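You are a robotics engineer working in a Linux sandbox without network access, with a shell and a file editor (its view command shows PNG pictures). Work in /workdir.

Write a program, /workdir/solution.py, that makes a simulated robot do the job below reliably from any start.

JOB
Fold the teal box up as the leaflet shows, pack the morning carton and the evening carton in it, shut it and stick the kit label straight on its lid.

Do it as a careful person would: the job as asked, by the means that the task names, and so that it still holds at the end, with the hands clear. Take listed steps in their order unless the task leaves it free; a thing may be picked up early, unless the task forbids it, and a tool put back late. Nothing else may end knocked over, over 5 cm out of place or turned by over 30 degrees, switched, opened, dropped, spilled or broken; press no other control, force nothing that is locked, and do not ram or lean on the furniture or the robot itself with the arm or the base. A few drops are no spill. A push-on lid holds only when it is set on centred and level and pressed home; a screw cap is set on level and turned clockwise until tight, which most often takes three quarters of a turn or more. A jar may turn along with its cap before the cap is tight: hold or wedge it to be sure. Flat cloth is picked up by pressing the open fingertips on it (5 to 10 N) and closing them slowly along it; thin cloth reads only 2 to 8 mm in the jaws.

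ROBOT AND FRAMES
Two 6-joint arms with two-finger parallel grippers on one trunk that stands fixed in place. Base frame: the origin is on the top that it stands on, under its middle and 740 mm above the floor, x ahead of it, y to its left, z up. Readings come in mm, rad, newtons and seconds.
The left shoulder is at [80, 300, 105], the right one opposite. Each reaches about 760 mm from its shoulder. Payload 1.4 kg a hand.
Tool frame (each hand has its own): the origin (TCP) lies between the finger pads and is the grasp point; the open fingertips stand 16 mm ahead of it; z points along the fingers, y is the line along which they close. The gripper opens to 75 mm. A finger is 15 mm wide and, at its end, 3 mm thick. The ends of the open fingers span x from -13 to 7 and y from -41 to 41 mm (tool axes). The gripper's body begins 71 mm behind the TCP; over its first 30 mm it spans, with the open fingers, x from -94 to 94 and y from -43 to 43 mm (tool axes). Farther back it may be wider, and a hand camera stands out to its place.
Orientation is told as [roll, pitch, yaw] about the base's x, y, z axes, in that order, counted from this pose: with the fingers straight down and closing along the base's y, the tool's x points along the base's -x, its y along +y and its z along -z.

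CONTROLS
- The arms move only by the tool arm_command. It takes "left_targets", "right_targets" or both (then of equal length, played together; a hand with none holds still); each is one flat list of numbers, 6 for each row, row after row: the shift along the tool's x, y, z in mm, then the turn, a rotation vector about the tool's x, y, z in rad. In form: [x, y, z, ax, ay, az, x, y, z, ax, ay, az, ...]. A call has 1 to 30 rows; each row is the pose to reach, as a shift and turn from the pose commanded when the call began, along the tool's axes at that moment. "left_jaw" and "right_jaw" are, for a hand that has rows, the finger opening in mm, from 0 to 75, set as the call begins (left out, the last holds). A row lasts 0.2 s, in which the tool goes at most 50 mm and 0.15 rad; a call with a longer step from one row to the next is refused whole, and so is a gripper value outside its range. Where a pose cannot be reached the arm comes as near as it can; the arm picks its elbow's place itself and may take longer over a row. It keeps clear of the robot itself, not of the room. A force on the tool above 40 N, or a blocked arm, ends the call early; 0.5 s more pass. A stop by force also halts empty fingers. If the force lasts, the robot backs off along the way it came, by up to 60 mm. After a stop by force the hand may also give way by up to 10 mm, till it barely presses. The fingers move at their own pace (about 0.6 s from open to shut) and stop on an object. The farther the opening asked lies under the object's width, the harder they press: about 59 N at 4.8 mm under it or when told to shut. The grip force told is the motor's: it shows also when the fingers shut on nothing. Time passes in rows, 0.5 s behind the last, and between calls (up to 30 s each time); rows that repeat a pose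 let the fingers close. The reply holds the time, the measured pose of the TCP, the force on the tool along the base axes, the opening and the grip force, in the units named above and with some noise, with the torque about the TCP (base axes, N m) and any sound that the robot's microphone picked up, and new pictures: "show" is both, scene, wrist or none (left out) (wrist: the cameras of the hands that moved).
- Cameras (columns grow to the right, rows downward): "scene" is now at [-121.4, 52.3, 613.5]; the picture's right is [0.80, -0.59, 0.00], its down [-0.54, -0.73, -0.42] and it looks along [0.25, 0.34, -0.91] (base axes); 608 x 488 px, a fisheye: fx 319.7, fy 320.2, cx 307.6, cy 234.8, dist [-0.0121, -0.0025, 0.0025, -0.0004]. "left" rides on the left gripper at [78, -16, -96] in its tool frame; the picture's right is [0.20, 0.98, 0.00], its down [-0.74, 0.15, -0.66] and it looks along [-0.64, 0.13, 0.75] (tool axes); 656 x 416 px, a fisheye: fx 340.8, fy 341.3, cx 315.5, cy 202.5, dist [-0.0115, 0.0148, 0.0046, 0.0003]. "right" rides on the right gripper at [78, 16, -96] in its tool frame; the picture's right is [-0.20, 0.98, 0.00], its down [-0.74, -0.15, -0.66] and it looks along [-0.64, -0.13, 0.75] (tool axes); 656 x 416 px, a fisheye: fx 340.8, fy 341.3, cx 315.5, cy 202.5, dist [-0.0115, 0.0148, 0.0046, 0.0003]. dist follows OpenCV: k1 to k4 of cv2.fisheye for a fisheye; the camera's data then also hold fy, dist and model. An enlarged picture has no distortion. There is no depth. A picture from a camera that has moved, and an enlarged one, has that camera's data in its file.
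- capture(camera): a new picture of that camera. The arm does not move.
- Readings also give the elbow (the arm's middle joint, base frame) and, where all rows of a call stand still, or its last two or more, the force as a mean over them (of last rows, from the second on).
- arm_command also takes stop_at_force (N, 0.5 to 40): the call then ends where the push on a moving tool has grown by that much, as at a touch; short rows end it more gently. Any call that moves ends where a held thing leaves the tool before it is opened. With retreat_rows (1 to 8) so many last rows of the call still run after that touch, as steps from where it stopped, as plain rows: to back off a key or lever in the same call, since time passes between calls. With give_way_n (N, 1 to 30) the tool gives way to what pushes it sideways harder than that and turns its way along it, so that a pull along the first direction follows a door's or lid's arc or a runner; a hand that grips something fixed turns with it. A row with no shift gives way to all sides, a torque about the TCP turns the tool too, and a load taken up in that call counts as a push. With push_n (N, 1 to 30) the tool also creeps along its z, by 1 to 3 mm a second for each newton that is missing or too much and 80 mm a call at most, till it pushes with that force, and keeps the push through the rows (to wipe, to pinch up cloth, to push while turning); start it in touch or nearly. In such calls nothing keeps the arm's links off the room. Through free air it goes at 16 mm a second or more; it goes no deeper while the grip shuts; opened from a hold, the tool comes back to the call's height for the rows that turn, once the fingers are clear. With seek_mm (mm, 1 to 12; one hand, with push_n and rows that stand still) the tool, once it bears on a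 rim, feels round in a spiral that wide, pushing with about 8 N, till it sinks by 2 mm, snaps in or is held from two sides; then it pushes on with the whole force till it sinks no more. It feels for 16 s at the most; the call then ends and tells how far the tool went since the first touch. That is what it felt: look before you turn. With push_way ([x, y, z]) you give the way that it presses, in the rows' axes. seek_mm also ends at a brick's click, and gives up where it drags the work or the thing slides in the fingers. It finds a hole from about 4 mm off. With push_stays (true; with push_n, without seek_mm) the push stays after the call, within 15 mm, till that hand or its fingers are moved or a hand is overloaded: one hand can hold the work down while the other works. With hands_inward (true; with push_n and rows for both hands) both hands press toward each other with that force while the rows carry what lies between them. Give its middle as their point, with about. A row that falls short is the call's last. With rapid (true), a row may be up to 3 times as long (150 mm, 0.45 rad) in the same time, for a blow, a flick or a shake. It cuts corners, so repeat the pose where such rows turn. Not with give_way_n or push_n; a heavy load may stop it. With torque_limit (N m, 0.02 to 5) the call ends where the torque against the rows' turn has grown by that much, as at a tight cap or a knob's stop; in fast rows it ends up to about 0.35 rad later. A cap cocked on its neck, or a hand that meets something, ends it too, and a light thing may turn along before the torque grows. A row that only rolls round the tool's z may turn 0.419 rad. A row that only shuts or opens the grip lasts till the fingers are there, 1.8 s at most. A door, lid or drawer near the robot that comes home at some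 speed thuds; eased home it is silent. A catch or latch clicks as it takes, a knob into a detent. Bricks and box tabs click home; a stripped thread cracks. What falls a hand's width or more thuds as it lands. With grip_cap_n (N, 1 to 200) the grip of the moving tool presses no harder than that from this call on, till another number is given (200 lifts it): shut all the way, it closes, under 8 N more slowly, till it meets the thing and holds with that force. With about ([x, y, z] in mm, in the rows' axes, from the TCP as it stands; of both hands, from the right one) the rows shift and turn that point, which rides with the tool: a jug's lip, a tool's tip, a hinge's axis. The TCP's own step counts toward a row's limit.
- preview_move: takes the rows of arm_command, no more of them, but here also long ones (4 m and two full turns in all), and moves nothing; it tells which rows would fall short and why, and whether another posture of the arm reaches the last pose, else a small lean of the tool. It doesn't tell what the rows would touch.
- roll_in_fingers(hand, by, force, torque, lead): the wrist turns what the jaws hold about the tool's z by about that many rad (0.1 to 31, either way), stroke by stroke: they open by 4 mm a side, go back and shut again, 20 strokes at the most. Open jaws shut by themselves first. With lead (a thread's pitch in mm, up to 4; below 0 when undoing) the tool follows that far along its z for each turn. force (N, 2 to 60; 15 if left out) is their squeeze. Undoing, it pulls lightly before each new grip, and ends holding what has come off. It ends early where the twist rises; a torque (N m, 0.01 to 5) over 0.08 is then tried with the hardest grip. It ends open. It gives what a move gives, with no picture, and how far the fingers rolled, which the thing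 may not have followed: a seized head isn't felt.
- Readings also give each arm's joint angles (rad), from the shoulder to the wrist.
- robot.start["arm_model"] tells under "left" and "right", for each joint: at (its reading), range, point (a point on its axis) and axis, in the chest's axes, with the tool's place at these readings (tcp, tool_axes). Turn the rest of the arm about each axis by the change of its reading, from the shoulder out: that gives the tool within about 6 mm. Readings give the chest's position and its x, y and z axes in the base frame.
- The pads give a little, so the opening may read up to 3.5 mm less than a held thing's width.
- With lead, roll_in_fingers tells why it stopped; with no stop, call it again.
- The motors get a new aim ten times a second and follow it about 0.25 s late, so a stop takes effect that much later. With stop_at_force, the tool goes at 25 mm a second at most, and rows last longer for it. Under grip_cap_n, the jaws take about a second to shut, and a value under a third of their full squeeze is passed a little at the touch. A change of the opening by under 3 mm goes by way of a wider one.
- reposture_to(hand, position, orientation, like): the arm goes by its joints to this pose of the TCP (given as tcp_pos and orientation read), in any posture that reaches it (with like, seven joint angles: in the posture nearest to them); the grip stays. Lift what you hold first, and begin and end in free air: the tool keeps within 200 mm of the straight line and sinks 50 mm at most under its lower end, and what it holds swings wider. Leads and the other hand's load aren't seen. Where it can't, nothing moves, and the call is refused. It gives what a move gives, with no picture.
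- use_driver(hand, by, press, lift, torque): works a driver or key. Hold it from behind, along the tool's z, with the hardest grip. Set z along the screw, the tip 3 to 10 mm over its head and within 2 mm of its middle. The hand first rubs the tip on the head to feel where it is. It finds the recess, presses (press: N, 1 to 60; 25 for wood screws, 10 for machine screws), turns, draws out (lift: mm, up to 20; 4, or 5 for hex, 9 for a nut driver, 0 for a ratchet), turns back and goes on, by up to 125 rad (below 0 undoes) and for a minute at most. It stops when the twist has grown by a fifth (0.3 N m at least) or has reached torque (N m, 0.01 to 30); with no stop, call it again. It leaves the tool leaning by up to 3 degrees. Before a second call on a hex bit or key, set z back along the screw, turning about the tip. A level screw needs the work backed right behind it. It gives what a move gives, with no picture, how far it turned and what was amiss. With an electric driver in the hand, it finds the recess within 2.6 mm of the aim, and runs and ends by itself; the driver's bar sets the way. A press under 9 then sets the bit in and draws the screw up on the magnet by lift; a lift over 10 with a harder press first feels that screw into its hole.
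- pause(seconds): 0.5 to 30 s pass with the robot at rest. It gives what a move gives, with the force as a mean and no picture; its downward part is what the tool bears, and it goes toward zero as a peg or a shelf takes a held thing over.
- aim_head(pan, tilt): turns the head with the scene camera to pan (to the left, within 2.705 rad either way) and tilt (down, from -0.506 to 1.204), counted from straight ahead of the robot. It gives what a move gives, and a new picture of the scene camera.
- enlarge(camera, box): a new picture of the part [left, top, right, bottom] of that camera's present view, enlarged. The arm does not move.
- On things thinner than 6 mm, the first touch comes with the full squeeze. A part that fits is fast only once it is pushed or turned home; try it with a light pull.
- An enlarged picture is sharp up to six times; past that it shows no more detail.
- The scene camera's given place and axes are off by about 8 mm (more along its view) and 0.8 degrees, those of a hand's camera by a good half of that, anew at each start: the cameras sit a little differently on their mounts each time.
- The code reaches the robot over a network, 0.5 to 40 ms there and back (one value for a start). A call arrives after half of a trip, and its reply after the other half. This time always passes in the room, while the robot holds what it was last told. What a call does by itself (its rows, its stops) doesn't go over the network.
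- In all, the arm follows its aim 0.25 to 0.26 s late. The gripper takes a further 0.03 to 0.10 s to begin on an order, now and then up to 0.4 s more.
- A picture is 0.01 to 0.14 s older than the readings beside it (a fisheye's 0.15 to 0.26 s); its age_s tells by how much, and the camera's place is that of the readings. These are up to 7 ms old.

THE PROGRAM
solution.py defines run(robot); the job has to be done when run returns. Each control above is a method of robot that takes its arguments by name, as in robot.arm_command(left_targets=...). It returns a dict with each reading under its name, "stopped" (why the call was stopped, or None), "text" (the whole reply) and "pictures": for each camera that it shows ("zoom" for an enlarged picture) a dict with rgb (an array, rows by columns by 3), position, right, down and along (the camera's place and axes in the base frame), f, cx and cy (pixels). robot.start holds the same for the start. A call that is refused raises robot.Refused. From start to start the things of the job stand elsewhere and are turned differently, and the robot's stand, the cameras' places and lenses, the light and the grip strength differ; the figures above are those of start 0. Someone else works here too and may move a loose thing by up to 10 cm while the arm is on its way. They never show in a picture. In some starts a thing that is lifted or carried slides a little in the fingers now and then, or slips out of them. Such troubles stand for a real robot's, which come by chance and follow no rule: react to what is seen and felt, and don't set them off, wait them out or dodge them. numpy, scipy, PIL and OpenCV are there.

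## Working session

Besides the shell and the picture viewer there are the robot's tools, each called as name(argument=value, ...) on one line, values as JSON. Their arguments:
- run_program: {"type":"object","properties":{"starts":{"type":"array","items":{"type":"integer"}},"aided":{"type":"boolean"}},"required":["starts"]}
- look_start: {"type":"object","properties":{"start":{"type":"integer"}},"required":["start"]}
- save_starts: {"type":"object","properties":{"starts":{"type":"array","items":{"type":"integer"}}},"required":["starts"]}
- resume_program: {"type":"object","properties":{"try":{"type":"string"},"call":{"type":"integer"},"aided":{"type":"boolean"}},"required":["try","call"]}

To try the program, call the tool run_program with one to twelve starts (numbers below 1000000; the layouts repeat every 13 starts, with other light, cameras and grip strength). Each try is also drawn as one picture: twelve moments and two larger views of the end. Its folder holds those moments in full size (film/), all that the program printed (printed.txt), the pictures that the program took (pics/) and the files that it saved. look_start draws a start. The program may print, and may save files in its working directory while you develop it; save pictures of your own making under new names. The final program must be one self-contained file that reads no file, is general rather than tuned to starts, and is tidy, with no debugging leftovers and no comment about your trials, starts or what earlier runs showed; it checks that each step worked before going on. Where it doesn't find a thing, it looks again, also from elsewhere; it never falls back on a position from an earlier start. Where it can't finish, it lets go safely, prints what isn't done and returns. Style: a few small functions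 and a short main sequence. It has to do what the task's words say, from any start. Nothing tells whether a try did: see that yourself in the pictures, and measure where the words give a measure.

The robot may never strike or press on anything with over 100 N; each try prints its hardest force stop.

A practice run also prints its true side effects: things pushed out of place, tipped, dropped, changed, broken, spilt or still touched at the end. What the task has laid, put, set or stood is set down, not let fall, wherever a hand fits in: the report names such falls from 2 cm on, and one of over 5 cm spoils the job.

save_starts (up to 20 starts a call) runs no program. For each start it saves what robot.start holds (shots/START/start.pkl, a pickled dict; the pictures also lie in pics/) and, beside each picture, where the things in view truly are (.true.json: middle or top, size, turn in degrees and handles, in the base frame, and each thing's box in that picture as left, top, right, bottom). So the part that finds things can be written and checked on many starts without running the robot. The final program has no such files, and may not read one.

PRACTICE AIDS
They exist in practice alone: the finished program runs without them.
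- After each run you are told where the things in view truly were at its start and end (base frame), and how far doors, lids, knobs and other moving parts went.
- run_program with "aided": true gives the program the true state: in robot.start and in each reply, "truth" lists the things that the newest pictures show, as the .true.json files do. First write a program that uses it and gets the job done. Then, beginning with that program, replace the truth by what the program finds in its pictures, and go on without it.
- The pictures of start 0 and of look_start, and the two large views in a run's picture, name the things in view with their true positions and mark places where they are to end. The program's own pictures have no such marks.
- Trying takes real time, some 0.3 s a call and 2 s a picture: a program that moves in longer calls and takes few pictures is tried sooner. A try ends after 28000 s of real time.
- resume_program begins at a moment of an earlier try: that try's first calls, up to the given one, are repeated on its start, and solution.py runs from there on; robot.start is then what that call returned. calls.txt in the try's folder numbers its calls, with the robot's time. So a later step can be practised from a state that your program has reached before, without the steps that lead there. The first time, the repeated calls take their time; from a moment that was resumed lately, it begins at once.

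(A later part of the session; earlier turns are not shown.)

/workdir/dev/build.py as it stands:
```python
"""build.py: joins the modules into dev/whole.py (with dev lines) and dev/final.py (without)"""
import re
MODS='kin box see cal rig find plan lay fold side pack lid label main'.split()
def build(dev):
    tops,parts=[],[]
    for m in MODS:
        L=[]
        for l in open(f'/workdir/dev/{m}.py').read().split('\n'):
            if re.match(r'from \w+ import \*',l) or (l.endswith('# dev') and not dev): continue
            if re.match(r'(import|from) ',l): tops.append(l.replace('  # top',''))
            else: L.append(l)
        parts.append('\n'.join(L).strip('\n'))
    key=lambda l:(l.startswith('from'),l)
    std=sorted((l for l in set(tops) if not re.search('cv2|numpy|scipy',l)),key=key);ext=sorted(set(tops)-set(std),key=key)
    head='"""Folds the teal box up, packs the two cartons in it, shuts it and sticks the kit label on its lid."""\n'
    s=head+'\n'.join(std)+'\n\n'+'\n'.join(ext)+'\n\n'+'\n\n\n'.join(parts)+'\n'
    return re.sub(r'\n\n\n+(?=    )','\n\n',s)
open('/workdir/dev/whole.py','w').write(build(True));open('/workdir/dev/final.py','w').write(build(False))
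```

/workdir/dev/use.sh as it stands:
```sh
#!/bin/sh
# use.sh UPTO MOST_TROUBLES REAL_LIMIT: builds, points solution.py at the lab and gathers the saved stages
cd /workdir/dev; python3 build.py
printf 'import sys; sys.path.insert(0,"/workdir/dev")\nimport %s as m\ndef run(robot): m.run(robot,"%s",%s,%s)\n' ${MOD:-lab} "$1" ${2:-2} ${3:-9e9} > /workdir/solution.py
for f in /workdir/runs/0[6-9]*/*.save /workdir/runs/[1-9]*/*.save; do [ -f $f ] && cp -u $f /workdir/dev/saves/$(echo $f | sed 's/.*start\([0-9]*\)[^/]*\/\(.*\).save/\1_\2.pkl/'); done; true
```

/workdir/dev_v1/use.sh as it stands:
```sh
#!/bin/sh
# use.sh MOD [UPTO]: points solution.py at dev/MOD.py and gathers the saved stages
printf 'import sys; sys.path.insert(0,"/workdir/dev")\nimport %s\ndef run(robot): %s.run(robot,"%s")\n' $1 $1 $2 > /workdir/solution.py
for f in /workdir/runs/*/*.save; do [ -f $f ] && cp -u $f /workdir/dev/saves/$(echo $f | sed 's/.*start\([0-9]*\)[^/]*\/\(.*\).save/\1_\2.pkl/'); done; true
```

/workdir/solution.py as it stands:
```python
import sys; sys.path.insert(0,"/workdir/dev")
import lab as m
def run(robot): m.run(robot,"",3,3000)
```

```bash
cd /workdir/dev; cat rig.py
```

```text
from cal import *
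import re  # top
from scipy.sparse.csgraph import dijkstra  # top

# ---- Moving the arms ----

OPEN = 75.0
PARKED = np.array([-0.3, -0.3, 1.75, 1.1, 1.57, 0.0])
UPRIGHT = aim([0, 0, 0], -Z, -Y)
# Upright cylinders round the things, in their own frames: x, y and radius. The label stands for its feeder.
BULKS = {"label": [(0, -10, 42)] + [(x, y, 42) for x in (-28, 28) for y in (12, 68)],
         **dict.fromkeys(("morning", "evening"), [(-23, 0, 30), (23, 0, 30)])}


class Trouble(Exception):
    pass


def cheapest_way(postures, lack):
    """The best way from the first posture to the second by way of others, and the room that it lacks at its worst."""
    costs, lacks = length((postures[:, None] - postures) * [1, 1, 1, 0.6, 0.5, 0.4]) + 0.1, {}
    while True:
        way, onward = [0], dijkstra(costs, indices=1, return_predecessors=True)[1]
        while way[-1] != 1:
            way.append(onward[way[-1]])
        legs = list(zip(way, way[1:]))
        if all(leg in lacks for leg in legs):
            return postures[way], max(lacks[leg] for leg in legs)
        a, b = min((leg for leg in legs if leg not in lacks), key=min)
        passed = np.linspace(postures[a], postures[b], 4 + int(14 * costs[a, b]))
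        lacks[a, b] = lacks[b, a] = lack(passed[1:-1]).max()
        costs[a, b] = costs[b, a] = costs[a, b] + (lacks[a, b] / 6) ** 2


class Arm:
    """One arm, led through stations: true poses, each with the force that the fingertips are to exert there."""

    def __init__(self, rig, hand):
        self.rig, self.hand, self.errors = rig, hand, ERROR_MEAN
        self.side, self.mirror = -SIDE[hand], np.array([-SIDE[hand], 1, 1])
        self.jaw, self.grip, self.load, self.trail, self.springs, self.clicked = OPEN, None, [], [], None, False
        self.hear(rig.state)
        self.restart(self.read, lost=True)

    def restart(self, sent, lost):
        self.sent, self.wanted, self.drag, self.lost = sent, joints(self.hand, sent), np.zeros(6), lost
        self.goal, self.push = true_pose(self.hand, self.errors, self.wanted), np.zeros(3)

    def hear(self, state):
        self.read = rpy_pose(state[self.hand + "_tcp_pos"], state[self.hand + "_orientation"])
        self.q, self.width = joints(self.hand, self.read), state[self.hand + "_gripper_width"]
        self.clicked |= "heard: click" in state.get("text", "")

    @property
    def other(self):
        return self.rig.arms["left" if self.hand == "right" else "right"]

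    @property
    def strain(self):
        return joints(self.hand, self.sent) - FRICTION * self.drag - self.q

    @property
    def pose(self):
        return true_pose(self.hand, self.errors, self.q, STIFFNESS * self.strain)

    @property
    def felt(self):
        """The force that the fingertips exert, told by how far the soft joints give way."""
        return np.linalg.lstsq(levers(self.hand, self.q) / (STIFFNESS * FRICTION)[:, None], self.strain / FRICTION, rcond=None)[0]

    def at(self, where, stance, point=TIP, push=(0, 0, 0), box=None):
        """A station for a point of the hand, in the box's frame, mirrored so that x points to this hand's own side.

        The stance gives in degrees the hand's lean outward, its lean to the front and its spin from the front outward.
        """
        (out, front, spin), box = np.radians(stance), self.rig.box if box is None else box
        T = shift(*self.mirror * where) @ turn("y", self.side * out) @ turn("x", front) @ turn("z", self.side * spin)
        return box @ T @ UPRIGHT @ shift(*-self.mirror[[1, 0, 2]] * point), box[:3, :3] @ (self.mirror * push)

    def where(self, point=TIP, pose=None):
        T = inverse(self.rig.box) @ (self.pose if pose is None else pose)
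        return self.mirror * carry(T, self.mirror[[1, 0, 2]] * point)

    def lag(self, station):
        """How far the fingers have given way sideways from a station, in the axes that stations are given in."""
        behind = (inverse(self.pose) @ station[0])[:2, 3]
        return self.mirror * (self.rig.box[:3, :3].T @ self.pose[:3, :2] @ behind)

    def joints(self, T):
        return true_joints(self.hand, self.errors, T)

    def balls(self, q):
        """The balls that cover this arm with its fingertips and its load."""
        tips = [(4, -3, s * max(self.jaw, self.width) / 2, 3, 14) for s in (1, -1)]
        return balls(self.hand, q, tips + self.load)

    def room(self, T, jaw=0):
        """Millimetres by which poses keep clear of the joints' limits, the robot itself, the table and the things about."""
        q, own = self.joints(T), balls(self.hand, joints(self.hand, T))[HAND_BALLS]
        height, parked = (own[..., 1:, 2] - own[..., 1:, 3]).min(-1), gap(own, balls(self.other.hand, PARKED)[UPPER_BALLS])
        own = np.concatenate([own, as_balls(carry(T[..., None, :, :], [(0, s * jaw / 2, 16) for s in (1, -1)]))], -2)
        return np.min([leeway(q), body_gap(balls(self.hand, q)), parked, post_gap(own, self.rig.obstacles()), height + 8], 0)

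    def commands(self, path):
        """Joint commands that lead by as much as the joints' friction and the force will hold the arm back."""
        poses, pushes = (np.array(column) for column in zip(*path))
        wanted = np.clip(self.joints(poses), LOW + 0.03, HIGH - 0.03)
        led = wanted + give(self.hand, wanted, pushes)
        for i, q in enumerate(wanted):
            self.drag, self.wanted = np.clip(self.drag + 3 * (q - self.wanted) / FRICTION, -1, 1), q
            led[i] += FRICTION * self.drag
        self.goal, self.push = path[-1]
        return np.vstack([joints(self.hand, self.sent), np.clip(led, LOW + 0.015, HIGH - 0.015)])

    def strides(self, way):
        """The steps between joint angles, each as a share of the longest that a row may be."""
        poses = forward(self.hand, way)
        return (length(to_row(inverse(poses[:-1]) @ poses[1:]).reshape(-1, 2, 3)) / [48, 0.143]).max(1)

    def way(self, stations, step=25.0):
        path = [(self.goal, self.push)]
        for station in stations:
            (T, push), (last, pushed) = station if isinstance(station, tuple) else (station, np.zeros(3)), path[-1]
            poses = between(last, T, step, least=length(push - pushed) / 2.5)
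            path += [(P, pushed + (push - pushed) * (i + 1) / len(poses)) for i, P in enumerate(poses)]
        return path[1:]

    def move(self, *stations, jaw=None, cap=200, step=25.0, rest=0):
        path = self.way(stations, step)
        if self.springs is None:
            self.trail += [(inverse(self.rig.box) @ T, self.jaw) for T, _ in [(self.goal, 0)] + path[1:-1:2]]
        self.rig.play({self: path + path[-1:] * rest}, jaw, cap)
        self.rig.check(length(self.felt) < length(self.push) + 11, f"the {self.hand} hand is blocked")

    def pinch(self, cap, thinnest, thickest):
        self.move(self.goal, jaw=0, cap=cap, rest=6)
        self.rig.check(thinnest <= self.width <= thickest, f"the {self.hand} hand's grasp missed")

    def leave(self, *stations, **options):
        """Moves on to a place in free air, from which there is no need to go back."""
        self.move(*stations, **options)
        self.trail, self.springs = [], None

    def rise(self, height, **options):
        self.leave(self.goal, shift(z=height) @ self.goal, **options)

    def will_leave(self, *steps, springs=()):
        """Lays down the stations and jaw openings by which the hand is to let go, and how folds will then spring back."""
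        self.trail, self.springs = [(inverse(self.rig.box) @ station[0], jaw) for station, jaw in steps[::-1]], springs

    def release(self):
        """Gets clear of the box by the way that was laid down, or else by the way that the hand came."""
        self.rig.folds.update(self.springs or {})
        trail, self.grip, self.springs = self.trail[::-1], None, None
        for jaw, steps in itertools.groupby(trail, key=lambda step: step[1]):
            poses = [self.rig.box @ T for T, _ in steps]
            del self.trail[-len(poses):]
            self.rig.play({self: self.way([self.goal] * (1 if jaw == self.jaw else 4) + poses, 18)}, None if jaw == self.jaw else jaw)

    def clearance(self, q, about):
        """Millimetres by which postures keep clear of some balls, the things about, the table and the robot itself."""
        own, posts = self.balls(q), np.vstack([self.rig.obstacles(), (0, 0, 2000, 0, 0)])
        reach = carry(turn("z", SIDE[self.hand] * q[:, 0]), own[:, 1, :3] - [60, 300 * SIDE[self.hand], 0])[:, 0]
        return np.min([gap(own, about), post_gap(own, posts), body_gap(own) + 8, reach - 25], 0)

    def stopovers(self, ends):
        """Postures drawn back from both ends of a way, and more at random about it and toward the parked one."""
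        T, draw = forward(self.hand, ends), self.rig.chance.uniform
        drawn = [joints(self.hand, shift(z=up) @ T @ shift(z=-back)) for up, back in ((50, 0), (0, 50), (50, 50), (0, 110))]
        along = ends[0] + draw(-0.3, 1.3, (300, 1)).clip(0, 1) * (ends[1] - ends[0])
        along[:, 1:] += draw(-1, 1, (300, 1)).clip(0) * (PARKED - along)[:, 1:]
        spare = np.array([0.1, 0.1, 0.1, 0.08, 0.45, 0.1])
        return np.vstack([*drawn, along + draw(0.1, 1, (300, 1)) * draw(-0.8, 0.8, (300, 6))]).clip(LOW + spare, HIGH - spare)

    def route(self, end):
        """The postures by which the arm gets to the end on a short way with room to spare."""
        about = np.vstack([self.other.balls(self.other.q), as_balls(self.rig.card())])
        ends = np.array([self.wanted, end])
        least = self.clearance(ends, about) - 3

        def lack(q):
            needed = np.minimum((np.abs(q[:, None] - ends).max(2) * 40 + least).min(1), 25)
            return np.maximum(needed - self.clearance(q, about), 0)

        others = self.stopovers(ends)
        stops, short = cheapest_way(np.vstack([ends, others[lack(others) < 1][:70]]), lack)
        if short > 8: self.rig.note(f"tight route {short:.0f} {least}", self)  # dev
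        self.rig.check(short < 22, f"the {self.hand} arm finds no free way")
        return stops

    def travel(self, station, jaw=None):
        """Lets go of the box and goes through free air to a station, joint by joint."""
        self.release()
        if self.lost:
            T = forward(self.hand, np.clip(joints(self.hand, shift(z=5) @ self.read), LOW + 0.04, HIGH - 0.04))
            self.rig.call("reposture_to", hand=self.hand, position=T[:3, 3].tolist(), orientation=pose_rpy(T).tolist())
            self.restart(T, lost=False)
        self.jaw = self.jaw if jaw is None else jaw
        stops = self.route(np.clip(self.joints(station[0] if isinstance(station, tuple) else station), LOW + 0.03, HIGH - 0.03))
        way = [np.linspace(a, b, int(15 * self.strides(np.linspace(a, b, 13)).max()) + 2)[1:] for a, b in zip(stops, stops[1:])]
        self.rig.play({self: [(T, np.zeros(3)) for T in true_pose(self.hand, self.errors, np.vstack(way))]}, jaw)

    def park(self, posture=PARKED):
        if np.abs(self.wanted - posture).max() > 0.15:
            self.travel(forward(self.hand, posture))

    def look(self):
        self.rig.call("pause", seconds=0.5)
        view = View(self.rig.robot.capture(camera=self.hand)["pictures"][self.hand])
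        view.pose = self.pose @ mount(self.hand) @ from_row(self.errors[16:])
        return view


class Rig:
    """The robot, and what is known of the box and of the things about it."""

    def __init__(self, robot):
        self.robot, self.state, self.chance = robot, robot.start, np.random.default_rng(0)
        self.arms = {hand: Arm(self, hand) for hand in SIDE}
        self.box, self.folds, self.things, self.mishaps = SAME, {}, {}, []
        self.scene, self.scene_error, self.borders, self.walls = None, SAME, None, []

    def note(self, *args, **kwargs): pass  # dev

    def check(self, good, complaint):
        if not good:
            raise Trouble(complaint)

    def call(self, control, **arguments):
        try:
            self.state = getattr(self.robot, control)(**arguments)
        except self.robot.Refused as refusal:
            raise Trouble(str(refusal)) from refusal
        for arm in self.arms.values():
            arm.hear(self.state)
        return self.state

    def obstacles(self):
        things = [(*carry(T, (x, y, 0))[:2], radius, T[2, 3], 0) for name, T in self.things.items() for x, y, radius in BULKS[name]]
        return np.array(things + self.walls, float).reshape(-1, 5)

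    def card(self):
        return carry(self.box, folded(self.folds, *list_spots()))

    def park(self):
        for arm in sorted(self.arms.values(), key=lambda arm: arm.grip is not None):
            arm.park()

    def play(self, paths, jaw=None, cap=200):
        """Plays the arms' paths together; the jaw and the cap on its force are those of the first arm."""
        n, first = max(len(path) for path in paths.values()), next(iter(paths))
        ways = {arm: arm.commands((path + path[-1:] * n)[:n]) for arm, path in paths.items()}
        parts = np.floor(np.max([arm.strides(way) for arm, way in ways.items()], 0)).astype(int) + 1
        marks = np.cumsum(np.repeat(1 / parts, parts))
        order = {} if jaw is None else {first.hand + "_jaw": float(jaw), "grip_cap_n": cap}
        first.jaw = first.jaw if jaw is None else jaw
        for chunk in np.split(marks, range(30, len(marks), 30)):
            for arm, way in ways.items():
                poses = forward(arm.hand, np.transpose([np.interp(chunk, range(n + 1), column) for column in way.T]))
                order[arm.hand + "_targets"], arm.sent = to_row(inverse(arm.sent) @ poses).ravel().tolist(), poses[-1]
            reply, order = self.call("arm_command", **order), {}
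            if reply["stopped"] or re.search(rf"would meet|out of reach.*: row (\d+, )*{len(chunk)} \(", reply["text"]):
                return self.take_up(paths, chunk, reply["stopped"] or "a pose was out of reach")

    def take_up(self, paths, chunk, why):
        """A stop resets both arms' commands. They go on if all it means is that card has left fingers that carry nothing."""
        before = {arm: (arm.goal, arm.push) for arm in self.arms.values()}
        for arm in before:
            arm.restart(arm.read, lost=True)
        stop = re.search(r"row (\d+) \((\w+) hand\).*left the tool", why)
        self.check(stop and not self.arms[stop[2]].load and not self.arms[stop[2]].grip, why)
        done = int(chunk[min(int(stop[1]), len(chunk)) - 1])
        self.play({arm: arm.way(paths.get(arm, [])[done:] or [station]) for arm, station in before.items()})
```

```bash
cd /workdir; sh dev/use.sh "" 4 2700; cat solution.py
```

```text
import sys; sys.path.insert(0,"/workdir/dev")
import lab as m
def run(robot): m.run(robot,"",4,2700)
```

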